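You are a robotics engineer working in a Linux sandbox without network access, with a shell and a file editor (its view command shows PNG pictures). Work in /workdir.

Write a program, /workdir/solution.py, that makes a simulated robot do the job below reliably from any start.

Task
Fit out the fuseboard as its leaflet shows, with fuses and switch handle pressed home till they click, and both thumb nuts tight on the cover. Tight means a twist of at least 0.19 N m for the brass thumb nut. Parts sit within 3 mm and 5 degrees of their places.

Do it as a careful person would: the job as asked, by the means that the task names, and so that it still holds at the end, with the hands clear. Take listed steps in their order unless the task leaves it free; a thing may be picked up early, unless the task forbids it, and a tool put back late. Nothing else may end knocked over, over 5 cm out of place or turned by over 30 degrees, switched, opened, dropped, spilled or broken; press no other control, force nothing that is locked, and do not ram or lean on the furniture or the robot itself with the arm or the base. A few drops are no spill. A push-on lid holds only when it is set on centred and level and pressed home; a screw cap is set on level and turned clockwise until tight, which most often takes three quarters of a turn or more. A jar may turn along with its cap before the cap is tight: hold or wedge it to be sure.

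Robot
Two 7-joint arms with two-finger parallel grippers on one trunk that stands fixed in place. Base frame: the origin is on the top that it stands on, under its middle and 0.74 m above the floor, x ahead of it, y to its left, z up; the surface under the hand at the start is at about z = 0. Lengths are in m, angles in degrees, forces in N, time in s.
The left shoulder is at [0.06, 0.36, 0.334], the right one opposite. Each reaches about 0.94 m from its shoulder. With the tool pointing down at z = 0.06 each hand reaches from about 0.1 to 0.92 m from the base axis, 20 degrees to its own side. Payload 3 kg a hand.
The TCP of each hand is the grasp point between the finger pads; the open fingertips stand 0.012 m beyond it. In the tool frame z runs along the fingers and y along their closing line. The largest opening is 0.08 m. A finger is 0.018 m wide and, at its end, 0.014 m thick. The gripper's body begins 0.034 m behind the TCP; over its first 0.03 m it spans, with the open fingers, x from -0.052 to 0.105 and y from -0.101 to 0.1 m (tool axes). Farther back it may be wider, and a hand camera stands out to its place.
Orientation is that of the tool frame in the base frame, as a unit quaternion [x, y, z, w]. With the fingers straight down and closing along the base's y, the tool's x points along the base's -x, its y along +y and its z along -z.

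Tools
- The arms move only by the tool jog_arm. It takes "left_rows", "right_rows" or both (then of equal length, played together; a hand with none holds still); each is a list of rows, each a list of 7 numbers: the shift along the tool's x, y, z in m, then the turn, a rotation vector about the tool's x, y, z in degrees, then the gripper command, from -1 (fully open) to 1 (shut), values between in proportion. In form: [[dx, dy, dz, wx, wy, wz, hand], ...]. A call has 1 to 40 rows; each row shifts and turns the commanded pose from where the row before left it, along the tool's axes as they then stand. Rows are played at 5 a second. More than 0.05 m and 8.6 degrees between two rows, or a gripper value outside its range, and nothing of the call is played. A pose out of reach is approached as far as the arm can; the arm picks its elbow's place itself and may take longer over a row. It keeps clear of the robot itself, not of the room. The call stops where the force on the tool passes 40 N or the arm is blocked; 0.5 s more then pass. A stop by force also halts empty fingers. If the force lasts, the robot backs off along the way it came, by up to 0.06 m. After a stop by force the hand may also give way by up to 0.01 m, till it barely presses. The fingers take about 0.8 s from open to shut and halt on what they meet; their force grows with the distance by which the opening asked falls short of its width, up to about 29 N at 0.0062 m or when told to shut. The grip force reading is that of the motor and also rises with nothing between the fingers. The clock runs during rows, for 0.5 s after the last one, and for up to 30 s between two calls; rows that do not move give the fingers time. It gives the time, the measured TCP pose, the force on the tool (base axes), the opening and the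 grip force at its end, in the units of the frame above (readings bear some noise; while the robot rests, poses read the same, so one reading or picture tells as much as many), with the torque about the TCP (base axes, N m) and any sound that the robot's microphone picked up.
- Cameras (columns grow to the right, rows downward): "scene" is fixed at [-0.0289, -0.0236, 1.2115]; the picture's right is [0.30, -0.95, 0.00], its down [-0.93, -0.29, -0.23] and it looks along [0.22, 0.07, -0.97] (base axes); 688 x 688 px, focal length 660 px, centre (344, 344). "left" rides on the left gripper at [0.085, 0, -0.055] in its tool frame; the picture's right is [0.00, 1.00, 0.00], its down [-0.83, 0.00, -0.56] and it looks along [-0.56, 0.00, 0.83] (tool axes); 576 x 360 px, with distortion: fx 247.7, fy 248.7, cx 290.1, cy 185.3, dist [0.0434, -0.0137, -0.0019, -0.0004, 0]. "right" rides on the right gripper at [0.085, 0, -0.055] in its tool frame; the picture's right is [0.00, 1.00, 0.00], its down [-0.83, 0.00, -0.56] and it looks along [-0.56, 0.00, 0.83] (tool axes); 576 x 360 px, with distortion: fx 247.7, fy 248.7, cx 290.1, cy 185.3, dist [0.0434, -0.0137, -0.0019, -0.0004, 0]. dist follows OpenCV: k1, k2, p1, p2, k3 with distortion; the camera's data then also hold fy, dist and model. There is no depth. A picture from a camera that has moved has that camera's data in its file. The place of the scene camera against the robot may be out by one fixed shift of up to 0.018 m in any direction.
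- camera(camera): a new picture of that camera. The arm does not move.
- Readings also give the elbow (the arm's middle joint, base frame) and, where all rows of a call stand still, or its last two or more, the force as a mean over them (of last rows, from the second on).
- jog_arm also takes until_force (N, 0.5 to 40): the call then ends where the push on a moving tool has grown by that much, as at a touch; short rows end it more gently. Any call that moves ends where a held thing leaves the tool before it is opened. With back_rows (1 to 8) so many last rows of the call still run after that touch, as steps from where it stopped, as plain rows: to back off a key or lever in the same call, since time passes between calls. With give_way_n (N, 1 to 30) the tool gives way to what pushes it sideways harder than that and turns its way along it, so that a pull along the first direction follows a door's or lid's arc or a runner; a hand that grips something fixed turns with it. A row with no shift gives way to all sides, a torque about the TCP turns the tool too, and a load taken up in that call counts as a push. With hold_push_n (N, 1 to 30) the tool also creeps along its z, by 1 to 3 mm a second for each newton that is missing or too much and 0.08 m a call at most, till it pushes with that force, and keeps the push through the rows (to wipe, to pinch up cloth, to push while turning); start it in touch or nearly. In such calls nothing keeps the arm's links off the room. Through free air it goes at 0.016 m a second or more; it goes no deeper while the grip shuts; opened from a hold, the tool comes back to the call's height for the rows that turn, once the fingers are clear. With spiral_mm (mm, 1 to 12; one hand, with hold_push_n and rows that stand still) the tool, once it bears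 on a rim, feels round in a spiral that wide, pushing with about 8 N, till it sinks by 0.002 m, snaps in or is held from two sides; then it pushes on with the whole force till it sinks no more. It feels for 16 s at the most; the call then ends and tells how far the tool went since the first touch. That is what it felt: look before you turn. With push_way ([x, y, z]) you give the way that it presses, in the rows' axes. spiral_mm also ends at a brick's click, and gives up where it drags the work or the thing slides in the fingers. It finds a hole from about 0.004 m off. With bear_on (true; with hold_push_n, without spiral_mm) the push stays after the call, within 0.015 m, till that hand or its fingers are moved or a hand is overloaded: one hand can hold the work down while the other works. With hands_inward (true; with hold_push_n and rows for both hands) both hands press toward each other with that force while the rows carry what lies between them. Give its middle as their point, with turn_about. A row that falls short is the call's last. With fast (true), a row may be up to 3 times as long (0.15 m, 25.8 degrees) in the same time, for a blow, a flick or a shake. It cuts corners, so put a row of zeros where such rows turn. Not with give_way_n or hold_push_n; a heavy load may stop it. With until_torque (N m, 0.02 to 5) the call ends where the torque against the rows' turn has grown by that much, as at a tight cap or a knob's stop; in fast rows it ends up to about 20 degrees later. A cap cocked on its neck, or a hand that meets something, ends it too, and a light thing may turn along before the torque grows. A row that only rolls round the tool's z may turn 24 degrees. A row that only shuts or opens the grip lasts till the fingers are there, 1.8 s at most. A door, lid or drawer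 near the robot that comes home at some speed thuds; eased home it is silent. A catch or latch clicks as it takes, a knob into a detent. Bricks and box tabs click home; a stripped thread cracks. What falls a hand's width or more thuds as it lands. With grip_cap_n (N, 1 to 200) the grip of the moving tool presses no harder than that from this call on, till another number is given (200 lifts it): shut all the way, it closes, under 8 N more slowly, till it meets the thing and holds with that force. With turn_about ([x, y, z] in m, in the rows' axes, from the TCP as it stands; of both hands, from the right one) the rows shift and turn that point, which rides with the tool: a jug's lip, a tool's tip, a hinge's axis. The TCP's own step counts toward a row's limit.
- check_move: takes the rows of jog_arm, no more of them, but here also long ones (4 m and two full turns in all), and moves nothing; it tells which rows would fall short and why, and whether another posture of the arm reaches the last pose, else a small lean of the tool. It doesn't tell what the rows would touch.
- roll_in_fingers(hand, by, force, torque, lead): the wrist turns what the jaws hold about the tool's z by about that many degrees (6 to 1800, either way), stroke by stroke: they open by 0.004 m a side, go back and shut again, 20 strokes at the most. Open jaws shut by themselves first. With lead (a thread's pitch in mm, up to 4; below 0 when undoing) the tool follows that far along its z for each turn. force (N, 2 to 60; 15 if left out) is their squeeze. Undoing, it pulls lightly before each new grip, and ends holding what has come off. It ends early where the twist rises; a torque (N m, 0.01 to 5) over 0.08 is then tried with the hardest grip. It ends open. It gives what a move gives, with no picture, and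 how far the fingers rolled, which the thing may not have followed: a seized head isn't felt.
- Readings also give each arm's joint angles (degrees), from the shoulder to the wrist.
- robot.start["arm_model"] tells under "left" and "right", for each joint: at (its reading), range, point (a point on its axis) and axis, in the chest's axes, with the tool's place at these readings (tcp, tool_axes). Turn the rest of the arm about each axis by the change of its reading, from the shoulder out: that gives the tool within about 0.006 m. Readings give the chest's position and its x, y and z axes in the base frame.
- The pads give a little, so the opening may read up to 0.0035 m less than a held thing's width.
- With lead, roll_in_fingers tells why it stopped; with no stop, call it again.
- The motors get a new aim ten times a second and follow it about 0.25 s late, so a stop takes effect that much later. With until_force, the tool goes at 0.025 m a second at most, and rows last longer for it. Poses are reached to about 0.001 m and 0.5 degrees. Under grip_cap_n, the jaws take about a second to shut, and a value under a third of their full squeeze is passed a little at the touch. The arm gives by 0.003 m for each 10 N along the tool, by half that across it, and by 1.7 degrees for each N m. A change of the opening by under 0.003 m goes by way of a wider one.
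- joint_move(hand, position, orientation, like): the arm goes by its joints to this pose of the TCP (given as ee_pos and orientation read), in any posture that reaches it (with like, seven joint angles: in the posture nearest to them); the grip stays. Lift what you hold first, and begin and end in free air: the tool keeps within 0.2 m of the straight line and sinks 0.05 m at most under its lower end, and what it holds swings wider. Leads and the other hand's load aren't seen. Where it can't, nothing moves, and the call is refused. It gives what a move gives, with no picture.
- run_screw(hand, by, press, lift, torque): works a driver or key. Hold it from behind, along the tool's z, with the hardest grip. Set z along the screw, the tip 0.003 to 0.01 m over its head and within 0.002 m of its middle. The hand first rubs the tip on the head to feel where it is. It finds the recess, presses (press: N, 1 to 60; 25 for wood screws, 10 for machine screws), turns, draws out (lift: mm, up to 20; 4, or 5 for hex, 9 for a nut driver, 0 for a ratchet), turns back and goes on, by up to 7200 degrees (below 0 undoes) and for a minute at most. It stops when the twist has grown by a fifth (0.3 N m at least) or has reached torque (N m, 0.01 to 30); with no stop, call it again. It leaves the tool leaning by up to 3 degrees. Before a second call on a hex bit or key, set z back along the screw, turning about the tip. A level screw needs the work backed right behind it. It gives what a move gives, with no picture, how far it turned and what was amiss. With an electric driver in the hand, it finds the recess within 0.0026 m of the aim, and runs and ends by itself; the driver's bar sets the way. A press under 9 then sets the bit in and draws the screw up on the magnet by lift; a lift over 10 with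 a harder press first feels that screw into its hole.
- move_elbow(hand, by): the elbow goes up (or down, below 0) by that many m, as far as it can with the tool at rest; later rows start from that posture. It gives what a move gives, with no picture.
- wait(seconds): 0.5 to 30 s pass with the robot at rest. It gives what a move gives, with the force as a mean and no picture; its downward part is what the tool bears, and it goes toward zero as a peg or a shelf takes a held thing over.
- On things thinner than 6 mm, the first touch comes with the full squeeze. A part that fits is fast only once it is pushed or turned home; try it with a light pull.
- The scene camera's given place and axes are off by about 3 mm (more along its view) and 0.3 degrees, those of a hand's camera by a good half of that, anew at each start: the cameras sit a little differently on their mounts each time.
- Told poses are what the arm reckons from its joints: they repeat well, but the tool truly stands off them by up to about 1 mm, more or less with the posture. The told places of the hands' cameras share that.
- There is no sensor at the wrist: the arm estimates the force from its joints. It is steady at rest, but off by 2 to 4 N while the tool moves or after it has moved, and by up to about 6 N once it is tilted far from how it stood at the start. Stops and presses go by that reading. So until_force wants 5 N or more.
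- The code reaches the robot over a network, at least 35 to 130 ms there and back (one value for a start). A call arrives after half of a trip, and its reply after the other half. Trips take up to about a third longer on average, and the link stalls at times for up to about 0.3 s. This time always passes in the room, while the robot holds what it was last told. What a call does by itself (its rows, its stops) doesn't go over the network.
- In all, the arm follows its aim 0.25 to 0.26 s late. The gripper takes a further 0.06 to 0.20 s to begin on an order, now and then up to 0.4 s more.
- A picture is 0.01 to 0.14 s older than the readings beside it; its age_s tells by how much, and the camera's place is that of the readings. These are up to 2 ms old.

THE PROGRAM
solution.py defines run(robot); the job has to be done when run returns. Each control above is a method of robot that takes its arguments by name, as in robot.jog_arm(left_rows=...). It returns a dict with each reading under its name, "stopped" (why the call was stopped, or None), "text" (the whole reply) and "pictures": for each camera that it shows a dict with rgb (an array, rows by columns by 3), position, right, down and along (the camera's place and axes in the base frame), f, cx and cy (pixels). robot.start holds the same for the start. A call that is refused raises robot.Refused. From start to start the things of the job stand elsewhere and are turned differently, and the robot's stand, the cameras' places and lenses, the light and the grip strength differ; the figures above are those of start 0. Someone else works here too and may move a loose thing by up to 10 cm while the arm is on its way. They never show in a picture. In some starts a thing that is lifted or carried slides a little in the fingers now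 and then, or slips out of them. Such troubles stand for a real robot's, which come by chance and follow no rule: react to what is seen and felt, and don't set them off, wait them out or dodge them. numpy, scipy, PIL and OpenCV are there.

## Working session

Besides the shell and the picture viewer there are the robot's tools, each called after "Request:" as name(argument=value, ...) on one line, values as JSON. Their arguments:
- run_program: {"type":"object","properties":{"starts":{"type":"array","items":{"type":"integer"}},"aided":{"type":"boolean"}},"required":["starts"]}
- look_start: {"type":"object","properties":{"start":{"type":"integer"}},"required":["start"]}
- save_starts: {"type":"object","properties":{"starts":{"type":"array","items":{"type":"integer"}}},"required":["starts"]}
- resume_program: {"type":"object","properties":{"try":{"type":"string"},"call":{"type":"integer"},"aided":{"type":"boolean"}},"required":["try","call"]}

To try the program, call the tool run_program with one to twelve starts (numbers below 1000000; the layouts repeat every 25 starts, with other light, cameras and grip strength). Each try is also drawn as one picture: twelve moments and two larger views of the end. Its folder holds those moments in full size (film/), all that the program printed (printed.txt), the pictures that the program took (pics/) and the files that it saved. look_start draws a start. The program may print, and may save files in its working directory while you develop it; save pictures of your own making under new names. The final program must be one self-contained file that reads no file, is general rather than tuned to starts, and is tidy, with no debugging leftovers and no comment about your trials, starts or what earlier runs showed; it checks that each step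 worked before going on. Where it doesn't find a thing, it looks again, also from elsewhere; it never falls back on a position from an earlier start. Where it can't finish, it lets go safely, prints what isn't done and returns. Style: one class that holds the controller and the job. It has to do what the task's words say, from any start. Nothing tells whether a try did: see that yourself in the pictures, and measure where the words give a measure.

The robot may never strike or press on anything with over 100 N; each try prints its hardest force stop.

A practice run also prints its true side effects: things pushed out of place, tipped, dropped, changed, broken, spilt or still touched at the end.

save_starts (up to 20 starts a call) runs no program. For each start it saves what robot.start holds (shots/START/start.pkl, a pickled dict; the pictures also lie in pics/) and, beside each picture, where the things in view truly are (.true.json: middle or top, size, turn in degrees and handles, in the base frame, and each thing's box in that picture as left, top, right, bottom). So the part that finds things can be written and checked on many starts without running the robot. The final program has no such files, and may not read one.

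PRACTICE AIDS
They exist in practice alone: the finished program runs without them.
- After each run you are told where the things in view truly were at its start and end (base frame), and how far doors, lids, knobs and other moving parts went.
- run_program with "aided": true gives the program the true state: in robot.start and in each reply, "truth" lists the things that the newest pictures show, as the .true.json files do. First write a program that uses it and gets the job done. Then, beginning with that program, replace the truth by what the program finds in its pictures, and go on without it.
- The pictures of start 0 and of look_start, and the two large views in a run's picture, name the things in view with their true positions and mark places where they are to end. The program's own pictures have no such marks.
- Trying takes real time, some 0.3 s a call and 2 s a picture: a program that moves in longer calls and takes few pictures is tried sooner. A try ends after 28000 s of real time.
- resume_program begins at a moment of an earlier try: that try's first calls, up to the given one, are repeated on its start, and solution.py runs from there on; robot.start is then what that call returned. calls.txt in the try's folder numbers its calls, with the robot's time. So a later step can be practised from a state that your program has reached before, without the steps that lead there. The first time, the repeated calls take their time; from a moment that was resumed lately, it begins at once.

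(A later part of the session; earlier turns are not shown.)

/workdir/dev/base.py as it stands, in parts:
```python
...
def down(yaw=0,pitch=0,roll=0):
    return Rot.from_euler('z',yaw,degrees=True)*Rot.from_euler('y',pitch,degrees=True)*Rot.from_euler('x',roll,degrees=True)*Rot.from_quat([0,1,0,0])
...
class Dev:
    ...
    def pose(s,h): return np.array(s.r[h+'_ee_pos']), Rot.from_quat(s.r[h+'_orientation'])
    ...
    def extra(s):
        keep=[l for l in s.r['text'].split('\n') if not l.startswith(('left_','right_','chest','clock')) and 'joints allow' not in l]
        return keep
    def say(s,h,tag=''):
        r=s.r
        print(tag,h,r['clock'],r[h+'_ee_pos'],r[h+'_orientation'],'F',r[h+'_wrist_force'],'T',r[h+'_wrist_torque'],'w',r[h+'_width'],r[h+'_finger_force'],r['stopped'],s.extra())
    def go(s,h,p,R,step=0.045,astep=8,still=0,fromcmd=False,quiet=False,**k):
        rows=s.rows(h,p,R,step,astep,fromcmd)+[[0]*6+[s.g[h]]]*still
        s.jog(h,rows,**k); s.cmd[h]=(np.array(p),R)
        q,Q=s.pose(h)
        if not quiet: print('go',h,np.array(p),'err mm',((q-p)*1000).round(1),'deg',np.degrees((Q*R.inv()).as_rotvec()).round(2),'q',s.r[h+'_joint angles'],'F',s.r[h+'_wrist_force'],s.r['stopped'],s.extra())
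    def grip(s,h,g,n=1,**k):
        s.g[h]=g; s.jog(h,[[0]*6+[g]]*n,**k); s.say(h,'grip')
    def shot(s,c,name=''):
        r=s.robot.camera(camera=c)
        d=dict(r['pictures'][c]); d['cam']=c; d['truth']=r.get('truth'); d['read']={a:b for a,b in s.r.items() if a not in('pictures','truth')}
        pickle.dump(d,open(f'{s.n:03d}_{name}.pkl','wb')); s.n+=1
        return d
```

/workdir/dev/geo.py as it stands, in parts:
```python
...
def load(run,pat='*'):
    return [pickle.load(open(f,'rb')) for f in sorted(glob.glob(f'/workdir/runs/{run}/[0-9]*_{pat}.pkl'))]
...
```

View /workdir/start0/pics/000_scene.png

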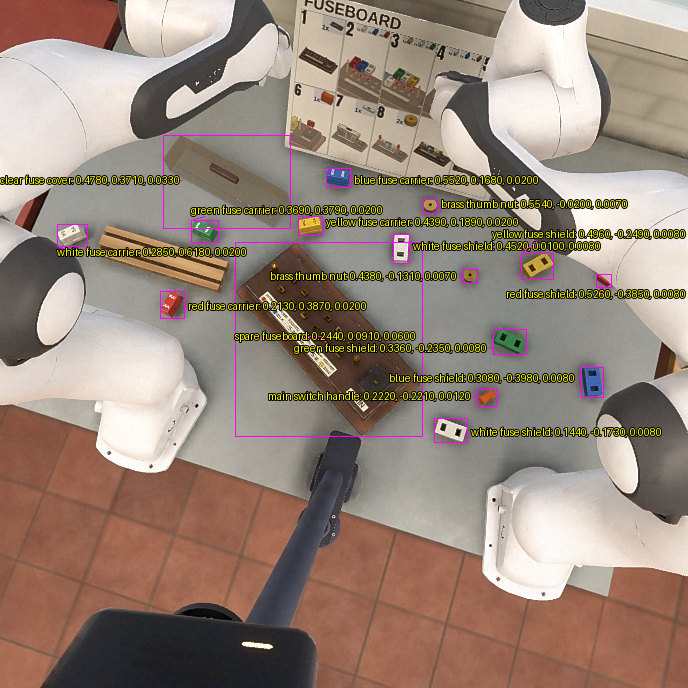

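View /workdir/tmp/lay.png

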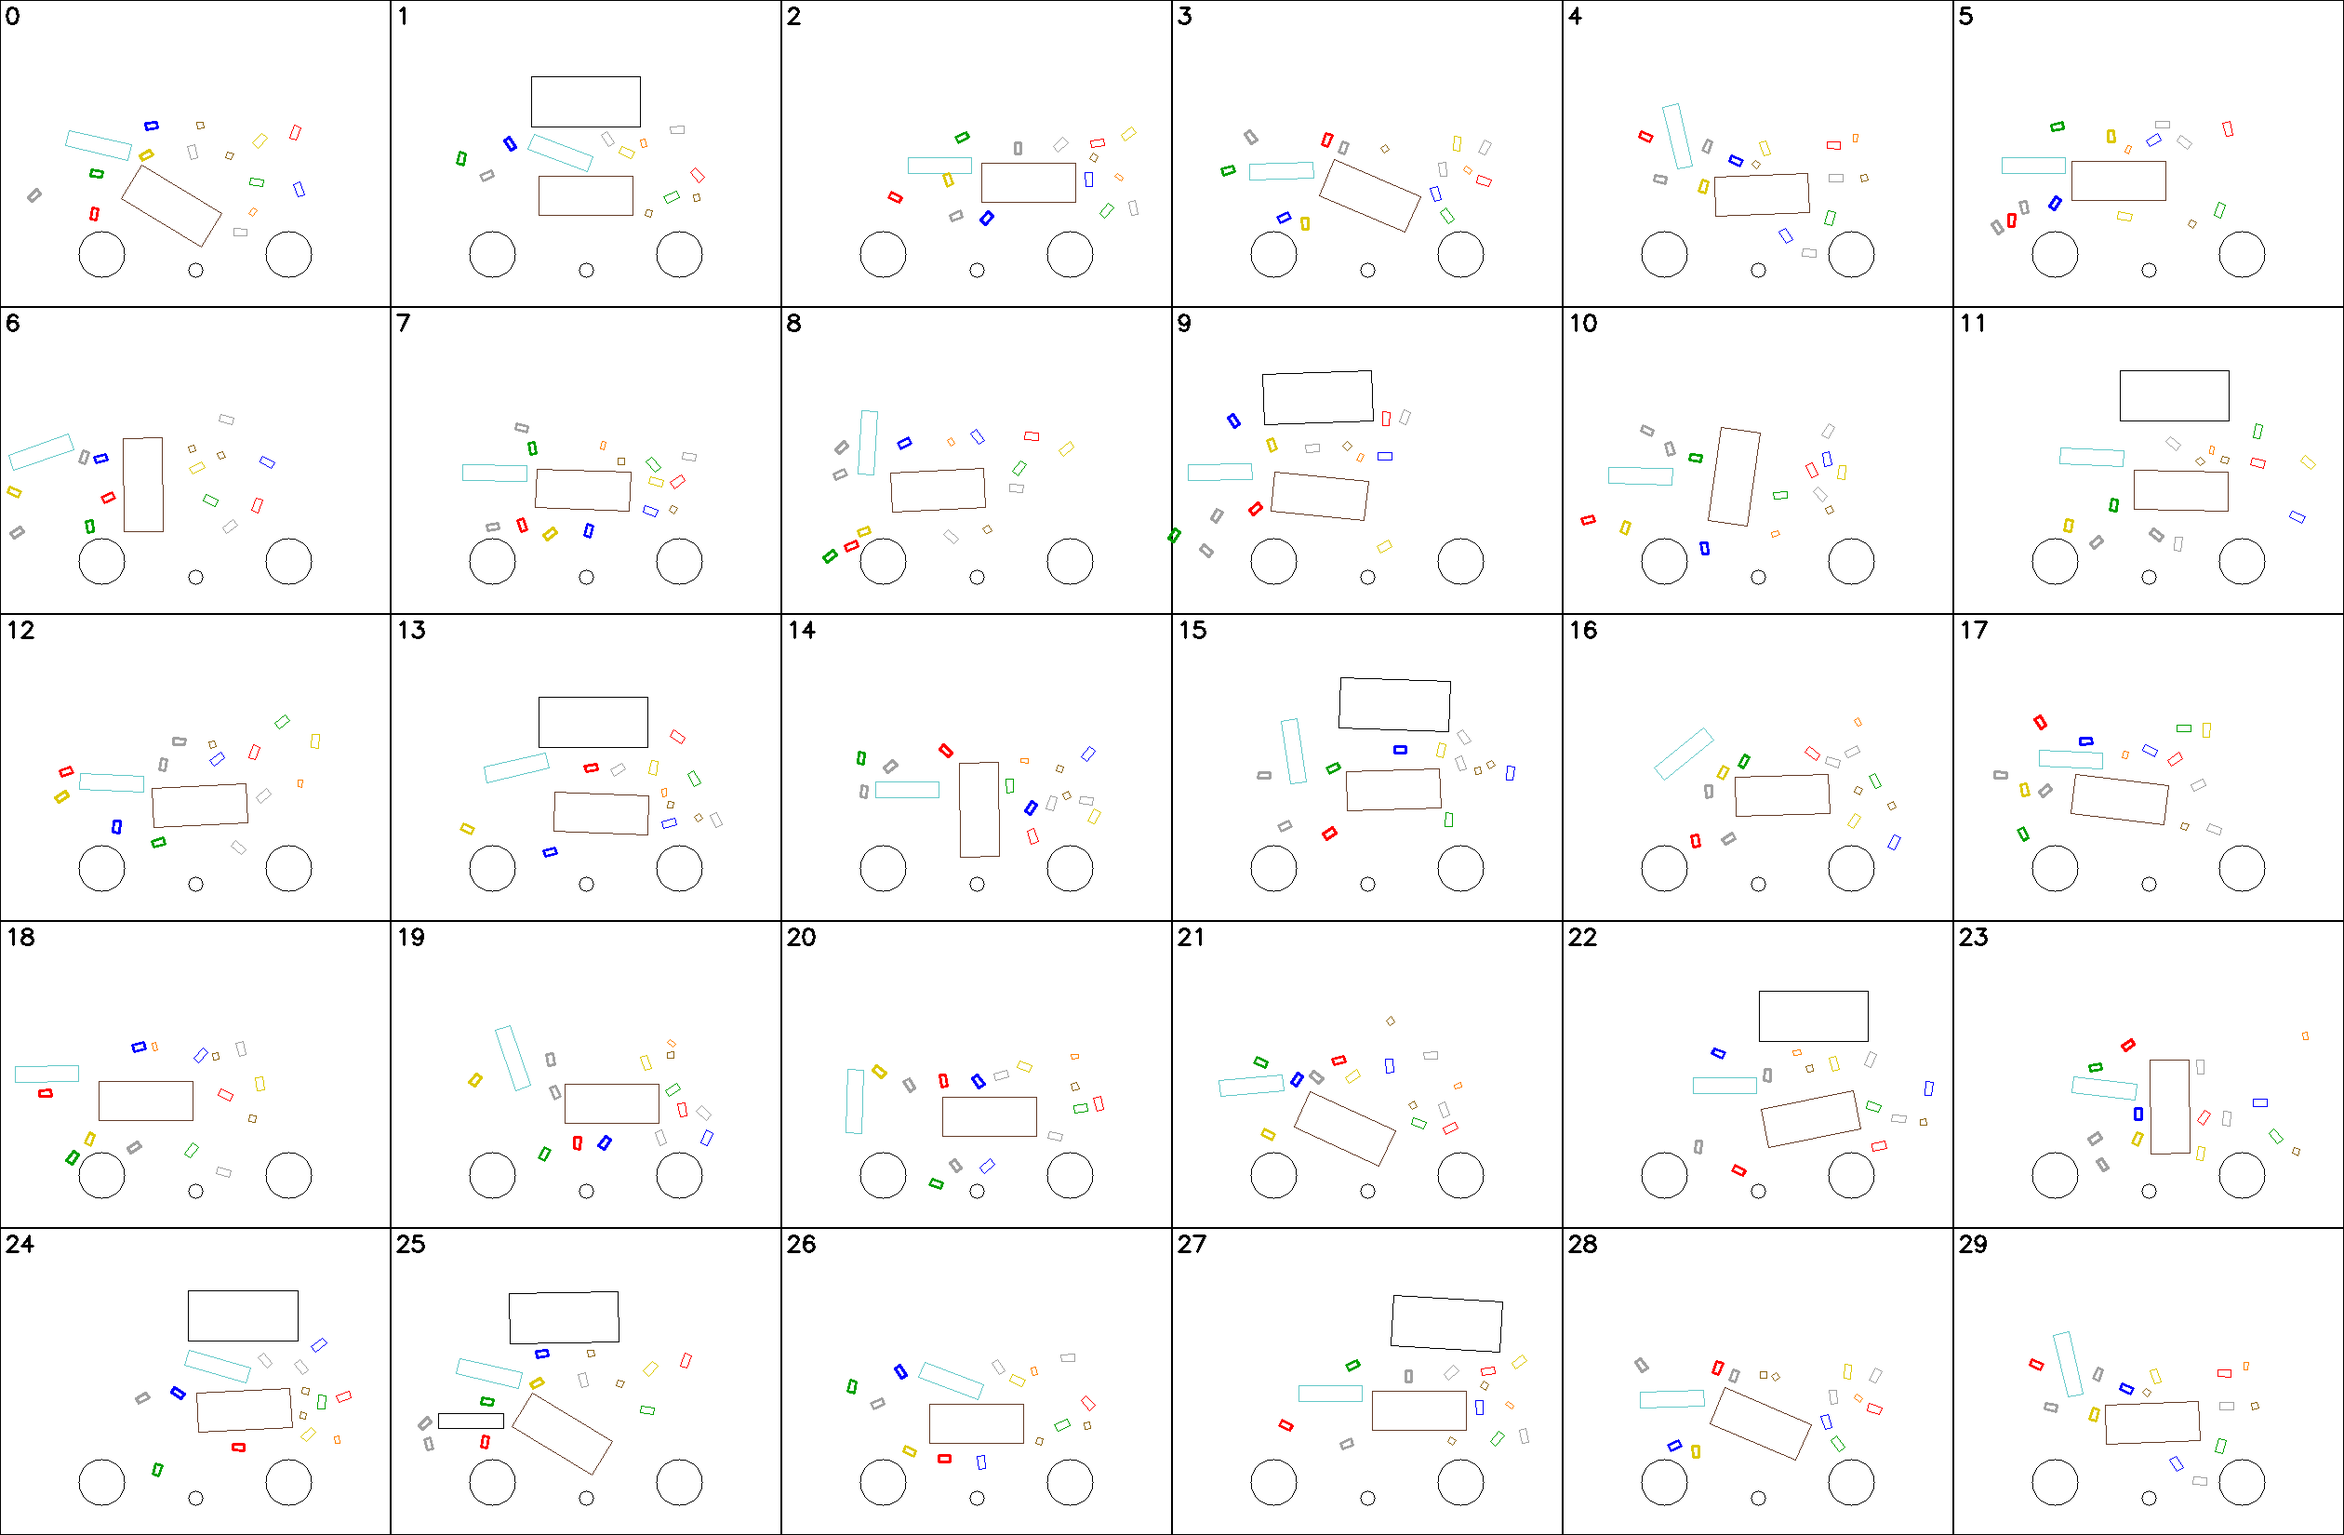

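```bash
cd /workdir; cat shots/4/pics/000_scene.true.json | python3 -c "
import json,sys
d=json.load(sys.stdin)
print(type(d))
for t in (d if isinstance(d,list) else d.get('things',d)): print(t)
"; cat dev/e2.py; ls runs/006_start4 | head -50; cat runs/006_start4/calls.txt | head -20
```

```text
<class 'dict'>
{'name': 'spare fuseboard', 'centre': [0.288, -0.015, 0.06], 'size': [0.36, 0.15, 0.119], 'yaw': -88.0, 'tilt': 0, 'foot_top_z': [0.0, 0.119], 'box': [240, 309, 498, 454]}
{'name': 'red fuse shield', 'centre': [0.478, -0.291, 0.008], 'size': [0.027, 0.052, 0.016], 'yaw': -2.0, 'tilt': 0, 'foot_top_z': [0.0, 0.016], 'box': [494, 226, 532, 250]}
{'name': 'blue fuse shield', 'centre': [0.13, -0.107, 0.008], 'size': [0.027, 0.052, 0.016], 'yaw': -57.0, 'tilt': 0, 'foot_top_z': [0.0, 0.016], 'box': [432, 452, 472, 492]}
{'name': 'white fuse shield', 'centre': [0.064, -0.198, 0.008], 'size': [0.027, 0.052, 0.016], 'yaw': 176.0, 'tilt': 0, 'foot_top_z': [0.0, 0.016], 'box': [505, 493, 547, 517]}
{'name': 'green fuse shield', 'centre': [0.199, -0.277, 0.008], 'size': [0.027, 0.052, 0.016], 'yaw': 74.0, 'tilt': 0, 'foot_top_z': [0.0, 0.016], 'box': [542, 386, 563, 424]}
{'name': 'white fuse shield', 'centre': [0.352, -0.3, 0.008], 'size': [0.027, 0.052, 0.016], 'yaw': -1.0, 'tilt': 0, 'foot_top_z': [0.0, 0.016], 'box': [520, 296, 559, 321]}
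{'name': 'yellow fuse shield', 'centre': [0.466, -0.026, 0.008], 'size': [0.027, 0.052, 0.016], 'yaw': 109.0, 'tilt': 0, 'foot_top_z': [0.0, 0.016], 'box': [336, 254, 367, 292]}
{'name': 'clear fuse cover', 'centre': [0.512, 0.308, 0.033], 'size': [0.244, 0.061, 0.065], 'yaw': -167.0, 'tilt': 0, 'foot_top_z': [0.0, 0.065], 'box': [89, 205, 182, 359]}
{'name': 'red fuse carrier', 'centre': [0.511, 0.431, 0.02], 'size': [0.023, 0.044, 0.039], 'yaw': -23.0, 'tilt': 0, 'foot_top_z': [0.0, 0.039], 'box': [36, 282, 72, 306]}
{'name': 'blue fuse carrier', 'centre': [0.417, 0.085, 0.02], 'size': [0.023, 0.044, 0.039], 'yaw': -25.0, 'tilt': 0, 'foot_top_z': [0.0, 0.039], 'box': [271, 298, 303, 322]}
{'name': 'white fuse carrier', 'centre': [0.347, 0.375, 0.02], 'size': [0.023, 0.044, 0.039], 'yaw': -12.0, 'tilt': 0, 'foot_top_z': [0.0, 0.039], 'box': [91, 378, 118, 397]}
{'name': 'white fuse carrier', 'centre': [0.474, 0.194, 0.02], 'size': [0.023, 0.044, 0.039], 'yaw': 68.0, 'tilt': 0, 'foot_top_z': [0.0, 0.039], 'box': [201, 272, 222, 305]}
{'name': 'yellow fuse carrier', 'centre': [0.32, 0.208, 0.02], 'size': [0.023, 0.044, 0.039], 'yaw': 74.0, 'tilt': 0, 'foot_top_z': [0.0, 0.039], 'box': [206, 368, 226, 401]}
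{'name': 'main switch handle', 'centre': [0.505, -0.374, 0.012], 'size': [0.028, 0.016, 0.023], 'yaw': -5.0, 'tilt': 0, 'foot_top_z': [0.0, 0.023], 'box': [550, 203, 566, 225]}
{'name': 'brass thumb nut', 'centre': [0.353, -0.408, 0.007], 'size': [0.024, 0.024, 0.014], 'yaw': -74.0, 'tilt': 0, 'foot_top_z': [0.0, 0.014], 'box': [597, 287, 615, 304]}
{'name': 'brass thumb nut', 'centre': [0.404, 0.007, 0.007], 'size': [0.024, 0.024, 0.014], 'yaw': -134.0, 'tilt': 0, 'foot_top_z': [0.0, 0.014], 'box': [331, 303, 347, 321]}
def run(robot):
    d=Dev(robot)
    L,R='left','right'
    def G(h,p,Q,**k): d.go(h,p,Q,fromcmd=True,**k)
    def look(h,t,dist,yaw,pitch,name,roll=0):
        G(h,*view(t,dist,yaw,pitch),still=2); d.shot(h,name)
    # joint move test
    for h,p,Q,like in [(R,[0.35,-0.45,0.35],down(0),None),(R,[0.35,-0.45,0.35],down(0),[-30,-35,10,150,10,60,-20]),(R,[0.1,-0.75,0.35],down(-90),[-80,-25,0,140,0,60,0]),(R,[0.4,-0.3,0.3],down(0),[10,-30,0,150,0,60,10])]:
        t=time.time()
        try:
            d.r=robot.joint_move(hand=h,position=p,orientation=list(Q.as_quat()),**({'like':like} if like else {})); d.cmd[h]=(np.array(p),Q)
            d.say(h,'jm %.1f'%(time.time()-t)); print(d.r[h+'_joint angles'])
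        except robot.Refused as e: print('refused',e)
    c=robot.check_move(right_rows=[[0.3,0,0.25,0,0,0,-1]]); print(c)
    c=robot.check_move(right_rows=[[0.0,0,0.1,0,0,0,-1],[0.0,0,0.1,0,0,0,-1]]); print(c)
    # carrier: blue, by its ends
    G(L,[.417,.085,.12],down(-25)); G(L,[.417,.085,.034],down(-25),step=.02,still=1)
    d.grip(L,1); d.shot(L,'heldc0')
    G(L,[.417,.085,.2],down(-25),step=.03,still=2); d.shot(L,'heldc1')
    G(L,[.42,.05,.33],down(0,0),still=2); d.shot(L,'heldc2')
    T=[.42,.05,.33]
    look(R,T,.30,90,-50,'hand'); look(R,[.42,.05,.36],.35,90,-56,'hand')
    look(R,[.42,.05,.32],.19,90,-56,'cside')
    G(L,[.42,.05,.33],down(90,0),still=2)
    d.shot(R,'cside')
    look(R,[.42,.05,.36],.35,90,-56,'hand')
    G(L,[.42,.05,.33],down(90,60),still=2)
    look(R,[.42,.05,.32],.19,90,-30,'cbelow')
    G(R,[0.4,-0.3,0.3],down(90))
    G(L,[.42,.05,.33],down(0,0))
    G(L,[.417,.085,.10],down(-25)); G(L,[.417,.085,.0345],down(-25),step=.02,still=2)
    d.grip(L,0.0); d.grip(L,-1)
    G(L,[.417,.085,.2],down(-25),step=.03)
    G(L,[.42,.2,.33],down(0))
    # handle with the right hand
    G(R,[0.505,-0.374,0.12],down(85)); G(R,[0.505,-0.374,0.02],down(85),step=.02,still=1)
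    d.grip(R,1)
    G(R,[0.505,-0.374,0.12],down(85),step=.03,still=2); d.shot(R,'heldh')
    G(R,[0.45,-0.15,0.3],down(90,-70),still=2)
    look(L,[0.45,-0.15,0.3],.17,-90,-40,'hbelow'); look(L,[0.45,-0.15,0.3],.17,-90,-25,'hbelow');look(L,[0.45,-0.15,0.3],.16,-90,-70,'hbelow')
    G(L,[.42,.2,.33],down(-90))
    G(R,[0.505,-0.374,0.12],down(85)); G(R,[0.505,-0.374,0.0205],down(85),step=.02,still=1)
    d.grip(R,-1); G(R,[0.505,-0.374,0.12],down(85))
    # shield
    G(R,[0.478,-0.291,0.12],down(-2)); G(R,[0.478,-0.291,0.017],down(-2),step=.02,still=1)
    d.grip(R,1)
    G(R,[0.478,-0.291,0.12],down(-2),step=.03,still=2); d.shot(R,'helds')
    G(R,[0.45,-0.15,0.3],down(90,-70),still=2)
    look(L,[0.45,-0.15,0.3],.17,-90,-40,'sbelow'); look(L,[0.45,-0.15,0.3],.17,-90,-15,'sbelow');look(L,[0.45,-0.15,0.3],.16,-90,-70,'sbelow')
    G(L,[.42,.2,.33],down(-90))
    G(R,[0.478,-0.291,0.12],down(-2)); G(R,[0.478,-0.291,0.0175],down(-2),step=.02,still=1)
    d.grip(R,-1); G(R,[0.478,-0.291,0.12],down(-2))
    # nut
    G(R,[0.353,-0.408,0.12],down(0)); G(R,[0.353,-0.408,0.015],down(0),step=.02,still=1)
    d.grip(R,1)
    G(R,[0.353,-0.408,0.12],down(0),step=.03,still=2); d.shot(R,'heldn')
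    G(R,[0.45,-0.15,0.3],down(90,-70),still=2)
    look(L,[0.45,-0.15,0.3],.16,-90,-40,'nbelow');look(L,[0.45,-0.15,0.3],.16,-90,-70,'nbelow')
    G(R,[0.4,-0.3,0.3],down(90))
    # cover by its bar
    G(L,[.512,.308,.2],down(13)); G(L,[.512,.308,.066],down(13),step=.02,still=1); d.shot(L,'cov0')
    d.grip(L,1); G(L,[.512,.308,.2],down(13),step=.02,still=2); d.shot(L,'cov1')
    G(L,[.42,.12,.33],down(0),still=2); d.shot(L,'cov2')
    look(R,[.42,.12,.30],.25,90,-50,'cov3'); look(R,[.42,.12,.30],.25,90,-75,'cov4')
    pickle.dump(d.log,open('log.pkl','wb'))
000_heldc0.pkl
001_heldc1.pkl
002_heldc2.pkl
003_hand.pkl
004_hand.pkl
005_cside.pkl
006_cside.pkl
007_hand.pkl
008_cbelow.pkl
009_heldh.pkl
010_hbelow.pkl
011_hbelow.pkl
012_hbelow.pkl
013_helds.pkl
014_sbelow.pkl
015_sbelow.pkl
016_sbelow.pkl
017_heldn.pkl
018_nbelow.pkl
019_nbelow.pkl
020_cov0.pkl
021_cov1.pkl
022_cov2.pkl
023_cov3.pkl
024_cov4.pkl
calls.txt
film
film.png
log.pkl
pics
printed.txt
solution.py
1 1.5 s joint_move
2 2.4 s joint_move
3 4.9 s joint_move
4 8.3 s joint_move
5 8.4 s check_move
6 8.5 s check_move
7 10.6 s jog_arm
8 12.3 s jog_arm
9 14.2 s jog_arm
10 14.3 s camera
11 16.5 s jog_arm
12 16.6 s camera
13 18.4 s jog_arm
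14 18.5 s camera
15 22.1 s jog_arm
16 22.1 s camera
17 23.5 s jog_arm
18 23.6 s camera
19 25.4 s jog_arm
20 25.5 s camera
```

```bash
cd /workdir; cat > dev/e4.py <<'EOF'
def run(robot):
    d=Dev(robot)
    L,R='left','right'
    B=Rot.from_euler('z',-88.41,degrees=True); B0=np.array([.2884,-.0155,0])
    def W(x,y,z): return B.apply(np.array([x,y,z])/1000)+B0
    def G(h,p,Q,**k): d.go(h,p,Q,fromcmd=True,quiet=True,**k)
    def probe(h,x,y,z0,z1,Q,f=8,tag='',**k):
        G(h,W(x,y,z0),Q,step=.02,still=1)
        f0=np.array(d.r[h+'_wrist_force']); t=d.r['clock']
        G(h,W(x,y,z1),Q,step=.003,until_force=f,**k)
        p,q=d.pose(h); d.cmd[h]=(p,q)
        print(tag,'aim',x,y,'->',(B.inv().apply(p-B0)*1000).round(1),'dF',B.inv().apply(np.array(d.r[h+'_wrist_force'])-f0).round(1),'w',d.r[h+'_width'],'dt %.1f'%(d.r['clock']-t),d.r['stopped'],d.extra())
    # shield on way 3
    G(L,[.3,.45,.35],down(0))
    G(R,[0.478,-0.291,0.12],down(-2)); G(R,[0.478,-0.291,0.020],down(-2),step=.02,still=1)
    d.grip(R,1); G(R,[0.478,-0.291,0.16],down(-2),step=.03)
    Q=down(91.59)
    G(R,W(-46,0,140),Q,still=1); d.shot(R,'s_hi')
    G(R,W(-46,0,97),Q,still=2); d.shot(R,'s_lo')
    for dx,dy in[(0,0),(1,0),(-1,0),(0,1),(0,-1),(2,0),(-2,0),(0,2),(0,-2),(3,0),(-3,0),(0,0)]:
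        probe(R,-46+dx,dy,97,76,Q,tag='shield')
        p,q=d.pose(R); G(R,p+[0,0,.018],q,step=.006)
    G(R,W(-46,0,97),Q,still=2); d.shot(R,'s_lo2')
    probe(R,-46,0,97,76,Q,tag='shield')
    d.grip(R,-.8,2); p,q=d.pose(R); G(R,p+[0,0,.06],q,step=.02,still=1); d.shot(R,'s_done')
    # shield on way 1
    G(R,[0.352,-0.3,0.16],down(-1)); d.grip(R,-1); G(R,[0.352,-0.3,0.020],down(-1),step=.02,still=1)
    d.grip(R,1); G(R,[0.352,-0.3,0.16],down(-1),step=.03)
    G(R,W(-110,0,160),Q,still=1)
    G(R,W(-110,0,97),Q,step=.01,still=2); d.shot(R,'s1_lo')
    probe(R,-110,0,97,76,Q,tag='shield1'); d.shot(R,'s1_in')
    d.grip(R,-.8,2); p,q=d.pose(R); G(R,p+[0,0,.08],q,step=.02,still=1); d.shot(R,'s_done')
    # handle
    G(R,[0.505,-0.374,0.18],down(85)); d.grip(R,-.5); G(R,[0.505,-0.374,0.022],down(85),step=.02,still=1)
    d.grip(R,1); G(R,[0.505,-0.374,0.18],down(85),step=.03)
    Qh=down(1.59)
    G(R,W(130,0,160),Qh,still=1); d.shot(R,'h_hi')
    G(R,W(130,0,110),Qh,step=.01,still=2); d.shot(R,'h_lo')
    probe(R,130,0,110,88,Qh,f=6,tag='handle'); d.shot(R,'h_touch')
    for f in(10,15,20,30):
        p,q=d.pose(R); G(R,p-[0,0,.012],q,step=.002,until_force=f); d.say(R,'press %d'%f); d.cmd[R]=d.pose(R)
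        if 'click' in d.r['text']: print(d.r['text'],[k for k in d.r]); break
    d.grip(R,-.3,2); p,q=d.pose(R); G(R,p+[0,0,.08],q,step=.02,still=1); d.shot(R,'h_done')
    G(R,[0.4,-0.4,0.3],down(0))
    # carrier on way 3
    Q=down(-88.41)
    G(L,[.417,.085,.18],down(-25)); G(L,[.417,.085,.036],down(-25),step=.02,still=1)
    d.grip(L,1); G(L,[.417,.085,.19],down(-25),step=.03)
    G(L,W(-46,0,170),Q,still=1); d.shot(L,'c_hi')
    G(L,W(-46,0,118),Q,step=.01,still=2); d.shot(L,'c_lo')
    for dx,dy in[(0,0),(1,0),(-1,0),(0,1),(0,-1),(2,0),(-2,0),(0,2),(0,-2),(0,0)]:
        probe(L,-46+dx,dy,116,95,Q,f=6,tag='carrier')
        p,q=d.pose(L); G(L,p+[0,0,.012],q,step=.006)
    probe(L,-46,0,116,95,Q,f=6,tag='carrier'); d.shot(L,'c_touch')
    for f in(10,15,20,30):
        p,q=d.pose(L); G(L,p-[0,0,.012],q,step=.002,until_force=f); d.say(L,'press %d'%f); d.cmd[L]=d.pose(L)
        if 'click' in d.r['text']: print(d.r['text']); break
    d.shot(L,'c_in')
    d.grip(L,-.6,2); p,q=d.pose(L); G(L,p+[0,0,.08],q,step=.02,still=1); d.shot(L,'c_done')
    # cover
    G(L,[.512,.308,.2],down(13)); d.grip(L,0); G(L,[.512,.308,.066],down(13),step=.02,still=1)
    d.grip(L,1); G(L,[.512,.308,.24],down(13),step=.02,still=2)
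    G(L,W(-30,0,230),Q,still=1); d.shot(L,'v_hi')
    G(L,W(-30,0,195),Q,step=.01,still=2); d.shot(L,'v_lo')
    G(L,W(-30,0,145),Q,step=.005,still=2,until_force=8); d.say(L,'cover'); d.cmd[L]=d.pose(L); d.shot(L,'v_lo2')
    probe(L,-30,0,145,115,Q,f=8,tag='cover'); d.shot(L,'v_in')
    d.grip(L,0,2); p,q=d.pose(L); G(L,p+[0,0,.08],q,step=.02,still=1); d.shot(L,'v_done')
    G(L,[.3,.45,.35],down(0))
    # nut
    G(R,[0.353,-0.408,0.12],down(0)); G(R,[0.353,-0.408,0.017],down(0),step=.02,still=1)
    d.grip(R,1); G(R,[0.353,-0.408,0.2],down(0),step=.03)
    Q=down(1.59)
    G(R,W(80,0,190),Q,still=1); d.shot(R,'n_hi')
    G(R,W(80,0,142),Q,step=.01,still=2); d.shot(R,'n_lo')
    probe(R,80,0,142,120,Q,f=5,tag='nut'); d.shot(R,'n_in')
    pickle.dump(d.log,open('log.pkl','wb'))
EOF
cat dev/base.py dev/kin0.py dev/e4.py > solution.py
```

```text
(no output)
```

Request:
run_program(starts=[4], aided=true)

```text
start 4: the program ran to its end; ended at 233 s after 164 calls; force stops 1, the hardest at 42 N; side effects: sr board is still touched; picture: runs/008_start4/film.png
truly, at the start (base frame, m): spare fuseboard middle [0.288, -0.015, 0.06], turned -88.0 degrees; red fuse shield middle [0.478, -0.291, 0.008], turned -2.0 degrees; blue fuse shield middle [0.13, -0.107, 0.008], turned -57.0 degrees; white fuse shield middle [0.064, -0.198, 0.008], turned 176.0 degrees; green fuse shield middle [0.199, -0.277, 0.008], turned 74.0 degrees; white fuse shield middle [0.352, -0.3, 0.008], turned -1.0 degrees; yellow fuse shield middle [0.466, -0.026, 0.008], turned 109.0 degrees; clear fuse cover middle [0.512, 0.308, 0.033], turned -167.0 degrees; red fuse carrier middle [0.511, 0.431, 0.02], turned -23.0 degrees; blue fuse carrier middle [0.417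, 0.085, 0.02], turned -25.0 degrees; white fuse carrier middle [0.347, 0.375, 0.02], turned -12.0 degrees; white fuse carrier middle [0.474, 0.194, 0.02], turned 68.0 degrees; yellow fuse carrier middle [0.32, 0.208, 0.02], turned 74.0 degrees; main switch handle middle [0.505, -0.374, 0.012], turned -5.0 degrees; brass thumb nut middle [0.353, -0.408, 0.007], turned -74.0 degrees; brass thumb nut middle [0.404, 0.007, 0.007], turned -134.0 degrees
truly, at the end (base frame, m): spare fuseboard middle [0.288, -0.015, 0.06], turned -89.0 degrees; red fuse shield middle [0.286, 0.031, 0.066], turned 91.0 degrees; blue fuse shield middle [0.13, -0.107, 0.008], turned -57.0 degrees; white fuse shield middle [0.064, -0.198, 0.008], turned 176.0 degrees; green fuse shield middle [0.199, -0.277, 0.008], turned 74.0 degrees; white fuse shield middle [0.285, 0.096, 0.066], turned 91.0 degrees; yellow fuse shield middle [0.466, -0.026, 0.008], turned 109.0 degrees; clear fuse cover middle [0.288, 0.015, 0.091], turned 91.0 degrees; red fuse carrier middle [0.511, 0.431, 0.02], turned -23.0 degrees; blue fuse carrier middle [0.287, 0.031, 0.083], turned -89.0 degrees; white fuse carrier middle [0.347, 0.375, 0.02], turned -12.0 degrees; white fuse carrier middle [0.474, 0.194, 0.02], turned 68.0 degrees; yellow fuse carrier middle [0.32, 0.208, 0.02], turned 74.0 degrees; main switch handle middle [0.291, -0.145, 0.083], turned -88.0 degrees; brass thumb nut middle [0.305, -0.384, 0.007], turned -76.0 degrees; brass thumb nut middle [0.404, 0.007, 0.007], turned -134.0 degrees
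by as much as was asked; the commanded pose now lies on the row's line, as far along as the tool got"]
press 30 left 186.0 [0.2868, 0.0304, 0.1029] [0.698, 0.716, 0.0, 0.0] F [-2.6, 1.6, 4.5] T [0.04, -0.08, -0.08] w 0.0402 26.3 stopped in row 6 (left hand): the force on the tool changed by as much as was asked; the commanded pose now lies on the row's line, as far along as the tool got ['stops so far: 1, the hardest at 42 N', "stopped in row 6 (left hand): the force on the tool changed by as much as was asked; the commanded pose now lies on the row's line, as far along as the tool got"]
grip left 187.5 [0.2875, 0.0296, 0.1028] [0.698, 0.716, 0.0, 0.0] F [-0.9, 0.2, -0.1] T [-0.03, -0.13, -0.13] w 0.0643 0.1 None ['stops so far: 1, the hardest at 42 N']
grip left 193.4 [0.5121, 0.308, 0.199] [-0.114, 0.993, 0.001, 0.001] F [-0.9, -0.3, -0.3] T [0.02, -0.08, -0.14] w 0.0402 0.1 None ['stops so far: 1, the hardest at 42 N']
grip left 196.8 [0.5125, 0.3078, 0.0657] [-0.114, 0.993, 0.002, 0.001] F [0.4, 1.3, 0.8] T [-0.04, -0.22, -0.12] w 0.0116 26.5 None ['stops so far: 1, the hardest at 42 N']
cover left 208.1 [0.2882, 0.014, 0.1447] [0.695, 0.719, 0.001, 0.002] F [0.2, 1.4, -2.0] T [-0.27, 0.07, 0.01] w 0.0116 27.2 None ['stops so far: 1, the hardest at 42 N']
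cover aim -30 0 -> [-29.5   0.4 127.4] dF [-0.3 -1.5  2.6] w 0.0116 dt 2.2 stopped in row 8 (left hand): the force on the tool changed by as much as was asked; the commanded pose now lies on the row's line, as far along as the tool got ['stops so far: 1, the hardest at 42 N', "stopped in row 8 (left hand): the force on the tool changed by as much as was asked; the commanded pose now lies on the row's line, as far along as the tool got"]
grip left 212.7 [0.2873, 0.0142, 0.1274] [0.699, 0.715, 0.001, 0.002] F [-0.8, 0.1, 0.1] T [-0.1, -0.01, -0.06] w 0.0397 0.1 None ['stops so far: 1, the hardest at 42 N']
grip right 222.7 [0.3513, -0.4086, 0.0157] [-0.001, 1.0, -0.002, -0.002] F [0.6, -1.6, -0.3] T [0.37, 0.04, 0.13] w 0.0 19.7 None ['stops so far: 1, the hardest at 42 N']
nut aim 80 0 -> [ 80.8  -1.6 131.2] dF [-1.   0.1 -0.7] w 0.0 dt 1.8 stopped in row 6 (right hand): the force on the tool changed by as much as was asked; the commanded pose now lies on the row's line, as far along as the tool got ['stops so far: 1, the hardest at 42 N', "stopped in row 6 (right hand): the force on the tool changed by as much as was asked; the commanded pose now lies on the row's line, as far along as the tool got"]
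```

```bash
cd /workdir; sed -e "s/the commanded pose now lies on the row's line, as far along as the tool got//g" -e "s/the force on the tool changed by as much as was asked/FORCE/g" runs/008_start4/printed.txt | cut -c1-330
```

```text
grip right 7.7 [0.4783, -0.2915, 0.0199] [0.015, 1.0, -0.001, 0.0] F [-0.4, -2.0, -0.3] T [0.49, -0.25, -0.05] w 0.0516 27.2 None []
shield aim -46 0 -> [-46.   -0.1  78.3] dF [ 0.2 -1.1  1.3] w 0.0516 dt 2.4 stopped in row 8 (right hand): FORCE;  ["stopped in row 8 (right hand): FORCE; "]
shield aim -45 0 -> [-44.9   0.4  91.3] dF [1.8 0.5 1.7] w 0.0516 dt 1.5 stopped in row 5 (right hand): FORCE;  ["stopped in row 5 (right hand): FORCE; "]
shield aim -47 0 -> [-46.7  -0.1  78. ] dF [-0.2  1.3  1.5] w 0.0516 dt 2.4 stopped in row 8 (right hand): FORCE;  ["stopped in row 8 (right hand): FORCE; "]
shield aim -46 1 -> [-46.3   0.6  78. ] dF [-0.  -0.1  3.1] w 0.0516 dt 2.4 stopped in row 8 (right hand): FORCE;  ["stopped in row 8 (right hand): FORCE; "]
shield aim -46 -1 -> [-45.6  -0.8  90.7] dF [ 0.6 -0.9  1.6] w 0.0516 dt 1.4 stopped in row 4 (right hand): FORCE;  ["stopped in row 4 (right hand): FORCE; "]
shield aim -44 0 -> [-44.4  -0.7  90.9] dF [ 1.6 -0.3  0.7] w 0.0516 dt 1.6 stopped in row 5 (right hand): FORCE;  ["stopped in row 5 (right hand): FORCE; "]
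shield aim -48 0 -> [-47.1   0.   78.1] dF [0.5 0.5 1.9] w 0.0516 dt 2.4 stopped in row 8 (right hand): FORCE;  ["stopped in row 8 (right hand): FORCE; "]
shield aim -46 2 -> [-46.3   1.3  78.1] dF [-0.2  1.1  3.3] w 0.0516 dt 2.5 stopped in row 8 (right hand): FORCE;  ["stopped in row 8 (right hand): FORCE; "]
shield aim -46 -2 -> [-46.1  -0.3  77.9] dF [0.2 1.1 2.1] w 0.0516 dt 2.6 stopped in row 8 (right hand): FORCE;  ["stopped in row 8 (right hand): FORCE; "]
shield aim -43 0 -> [-43.6  -0.4  91. ] dF [0.6 0.5 1.6] w 0.0516 dt 1.6 stopped in row 5 (right hand): FORCE;  ["stopped in row 5 (right hand): FORCE; "]
shield aim -49 0 -> [-47.4  -0.2  78.1] dF [0.3 0.2 1.1] w 0.0516 dt 2.4 stopped in row 8 (right hand): FORCE;  ["stopped in row 8 (right hand): FORCE; "]
shield aim -46 0 -> [-47.1   0.   77.9] dF [0.4 0.3 6.1] w 0.0516 dt 2.2 None []
shield aim -46 0 -> [-46.4  -0.1  77.9] dF [ 0.7 -0.8  1.8] w 0.0516 dt 2.2 stopped in row 8 (right hand): FORCE;  ["stopped in row 8 (right hand): FORCE; "]
grip right 73.5 [0.287, 0.0309, 0.0778] [0.717, -0.697, 0.0, 0.001] F [0.7, -1.8, 0.1] T [0.4, 0.05, 0.08] w 0.0718 0.0 None []
grip right 79.0 [0.3505, -0.3004, 0.1594] [0.012, 1.0, -0.001, 0.0] F [0.1, -0.3, 0.0] T [0.3, 0.23, 0.12] w 0.0797 0.0 None []
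grip right 83.2 [0.3509, -0.3006, 0.0195] [0.012, 1.0, -0.001, -0.001] F [-1.0, -2.2, 1.1] T [0.37, -0.16, 0.06] w 0.0516 26.5 None []
shield1 aim -110 0 -> [-109.6    0.4   78.2] dF [-0.3  0.6  1. ] w 0.0516 dt 2.5 stopped in row 8 (right hand): FORCE;  ["stopped in row 8 (right hand): FORCE; "]
grip right 95.6 [0.2858, 0.0941, 0.0781] [0.716, -0.698, 0.0, 0.0] F [0.3, -0.7, 0.5] T [0.25, 0.19, -0.11] w 0.0718 0.0 None []
grip right 102.9 [0.5047, -0.3748, 0.1789] [-0.675, 0.738, -0.001, 0.001] F [0.7, -0.6, -1.0] T [0.32, -0.02, 0.08] w 0.0597 0.2 None []
grip right 106.5 [0.504, -0.3746, 0.0207] [-0.675, 0.738, 0.0, -0.001] F [0.0, -1.7, 0.9] T [0.47, 0.05, 0.11] w 0.0275 26.7 None []
handle aim 130 0 -> [129.4  -0.8  91.3] dF [0.2 0.3 0.1] w 0.0275 dt 2.3 stopped in row 8 (right hand): FORCE;  ["stopped in row 8 (right hand): FORCE; "]
press 10 right 117.9 [0.2913, -0.1453, 0.0912] [-0.016, 1.0, 0.0, -0.004] F [-1.0, -0.9, 2.4] T [0.34, 0.07, -0.19] w 0.0275 27.4 stopped in row 2 (right hand): FORCE;  ["stopped in row 2 (right hand): FORCE; "]
press 15 right 119.0 [0.2911, -0.1449, 0.0903] [-0.016, 1.0, 0.0, -0.002] F [0.6, 0.1, -1.8] T [0.32, -0.04, -0.05] w 0.0275 26.4 stopped in row 2 (right hand): FORCE;  ['heard: snap', "stopped in row 2 (right hand): FORCE; "]
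press 20 right 120.2 [0.2913, -0.1449, 0.0902] [-0.015, 1.0, 0.0, -0.003] F [0.2, -1.1, 0.2] T [0.34, 0.05, 0.1] w 0.0275 27.1 stopped in row 3 (right hand): FORCE;  ['heard: pop', "stopped in row 3 (right hand): FORCE; "]
press 30 right 121.7 [0.2922, -0.1451, 0.0877] [-0.018, 1.0, -0.001, -0.002] F [0.0, -2.1, 2.8] T [0.43, 0.11, -0.07] w 0.0275 27.2 stopped in row 5 (right hand): the force on the tool passed its limit at 42 N (the readings are from after the stop); the commanded pose is now the measured one ['stops so far: 1, the hardest at 42 
grip right 122.9 [0.2924, -0.1478, 0.0874] [-0.017, 1.0, 0.003, -0.002] F [-0.1, -10.8, 1.4] T [0.62, 0.0, 0.26] w 0.0494 0.1 None ['stops so far: 1, the hardest at 42 N']
grip left 133.2 [0.4168, 0.0842, 0.0365] [0.215, 0.977, -0.002, 0.0] F [0.1, 0.7, -1.8] T [-0.08, -0.03, -0.03] w 0.0405 26.9 None ['stops so far: 1, the hardest at 42 N']
carrier aim -46 0 -> [-46.2  -0.8 105.3] dF [-3.5 -0.3 -0.4] w 0.0405 dt 1.9 stopped in row 7 (left hand): FORCE;  ['stops so far: 1, the hardest at 42 N', "stopped in row 7 (left hand): FORCE; "]
carrier aim -45 0 -> [-44.1   0.5 107.6] dF [-0.1  0.5  0.6] w 0.0405 dt 1.6 stopped in row 5 (left hand): FORCE;  ['stops so far: 1, the hardest at 42 N', "stopped in row 5 (left hand): FORCE; "]
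carrier aim -47 0 -> [-46.7  -0.6  99.4] dF [-0.8  0.4  1.2] w 0.0405 dt 2.2 stopped in row 8 (left hand): FORCE;  ['stops so far: 1, the hardest at 42 N', "stopped in row 8 (left hand): FORCE; "]
carrier aim -46 1 -> [-46.2   1.6 107.5] dF [0.7 0.1 0.8] w 0.0405 dt 1.6 stopped in row 5 (left hand): FORCE;  ['stops so far: 1, the hardest at 42 N', "stopped in row 5 (left hand): FORCE; "]
carrier aim -46 -1 -> [-46.7  -0.8 104.4] dF [-1.2 -0.4 -0.9] w 0.0405 dt 1.7 stopped in row 6 (left hand): FORCE;  ['stops so far: 1, the hardest at 42 N', "stopped in row 6 (left hand): FORCE; "]
carrier aim -44 0 -> [-43.3   0.3 107.8] dF [-0.2 -1.4  1.5] w 0.0405 dt 1.6 stopped in row 5 (left hand): FORCE;  ['stops so far: 1, the hardest at 42 N', "stopped in row 5 (left hand): FORCE; "]
carrier aim -48 0 -> [-48.    0.1 105.7] dF [-0.7  0.4  0. ] w 0.0405 dt 1.8 stopped in row 6 (left hand): FORCE;  ['stops so far: 1, the hardest at 42 N', "stopped in row 6 (left hand): FORCE; "]
carrier aim -46 2 -> [-46.6   1.9 107.3] dF [ 0.3 -1.2  1.4] w 0.0405 dt 1.7 stopped in row 5 (left hand): FORCE;  ['stops so far: 1, the hardest at 42 N', "stopped in row 5 (left hand): FORCE; "]
carrier aim -46 -2 -> [-46.2  -1.4 105.8] dF [0.1 0.6 0.9] w 0.0405 dt 1.8 stopped in row 6 (left hand): FORCE;  ['stops so far: 1, the hardest at 42 N', "stopped in row 6 (left hand): FORCE; "]
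carrier aim -46 0 -> [-46.1  -1.  105.1] dF [-2.5 -0.4  1.4] w 0.0405 dt 2.0 stopped in row 7 (left hand): FORCE;  ['stops so far: 1, the hardest at 42 N', "stopped in row 7 (left hand): FORCE; "]
carrier aim -46 0 -> [-46.4  -0.4 108.2] dF [-1.3  0.4  1. ] w 0.0402 dt 1.6 stopped in row 5 (left hand): FORCE;  ['stops so far: 1, the hardest at 42 N', "stopped in row 5 (left hand): FORCE; "]
press 10 left 181.3 [0.2868, 0.0306, 0.1082] [0.697, 0.717, 0.001, -0.003] F [-0.3, 1.4, 0.3] T [-0.11, -0.01, -0.05] w 0.0402 26.5 stopped in row 3 (left hand): FORCE;  ['stops so far: 1, the hardest at 42 N', "stopped in row 3 (left hand): FORCE; "]
press 15 left 182.7 [0.2866, 0.0305, 0.103] [0.697, 0.717, 0.001, -0.001] F [-0.8, 2.4, 0.7] T [0.21, -0.02, -0.1] w 0.0402 27.3 stopped in row 4 (left hand): FORCE;  ['stops so far: 1, the hardest at 42 N', "stopped in row 4 (left hand): FORCE; "]
press 20 left 184.2 [0.2868, 0.0306, 0.103] [0.698, 0.716, 0.0, 0.0] F [-1.8, 1.6, 1.4] T [0.11, 0.02, -0.06] w 0.0402 26.8 stopped in row 5 (left hand): FORCE;  ['stops so far: 1, the hardest at 42 N', "stopped in row 5 (left hand): FORCE; "]
press 30 left 186.0 [0.2868, 0.0304, 0.1029] [0.698, 0.716, 0.0, 0.0] F [-2.6, 1.6, 4.5] T [0.04, -0.08, -0.08] w 0.0402 26.3 stopped in row 6 (left hand): FORCE;  ['stops so far: 1, the hardest at 42 N', "stopped in row 6 (left hand): FORCE; "]
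grip left 187.5 [0.2875, 0.0296, 0.1028] [0.698, 0.716, 0.0, 0.0] F [-0.9, 0.2, -0.1] T [-0.03, -0.13, -0.13] w 0.0643 0.1 None ['stops so far: 1, the hardest at 42 N']
grip left 193.4 [0.5121, 0.308, 0.199] [-0.114, 0.993, 0.001, 0.001] F [-0.9, -0.3, -0.3] T [0.02, -0.08, -0.14] w 0.0402 0.1 None ['stops so far: 1, the hardest at 42 N']
grip left 196.8 [0.5125, 0.3078, 0.0657] [-0.114, 0.993, 0.002, 0.001] F [0.4, 1.3, 0.8] T [-0.04, -0.22, -0.12] w 0.0116 26.5 None ['stops so far: 1, the hardest at 42 N']
cover left 208.1 [0.2882, 0.014, 0.1447] [0.695, 0.719, 0.001, 0.002] F [0.2, 1.4, -2.0] T [-0.27, 0.07, 0.01] w 0.0116 27.2 None ['stops so far: 1, the hardest at 42 N']
cover aim -30 0 -> [-29.5   0.4 127.4] dF [-0.3 -1.5  2.6] w 0.0116 dt 2.2 stopped in row 8 (left hand): FORCE;  ['stops so far: 1, the hardest at 42 N', "stopped in row 8 (left hand): FORCE; "]
grip left 212.7 [0.2873, 0.0142, 0.1274] [0.699, 0.715, 0.001, 0.002] F [-0.8, 0.1, 0.1] T [-0.1, -0.01, -0.06] w 0.0397 0.1 None ['stops so far: 1, the hardest at 42 N']
grip right 222.7 [0.3513, -0.4086, 0.0157] [-0.001, 1.0, -0.002, -0.002] F [0.6, -1.6, -0.3] T [0.37, 0.04, 0.13] w 0.0 19.7 None ['stops so far: 1, the hardest at 42 N']
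nut aim 80 0 -> [ 80.8  -1.6 131.2] dF [-1.   0.1 -0.7] w 0.0 dt 1.8 stopped in row 6 (right hand): FORCE;  ['stops so far: 1, the hardest at 42 N', "stopped in row 6 (right hand): FORCE; "]
```

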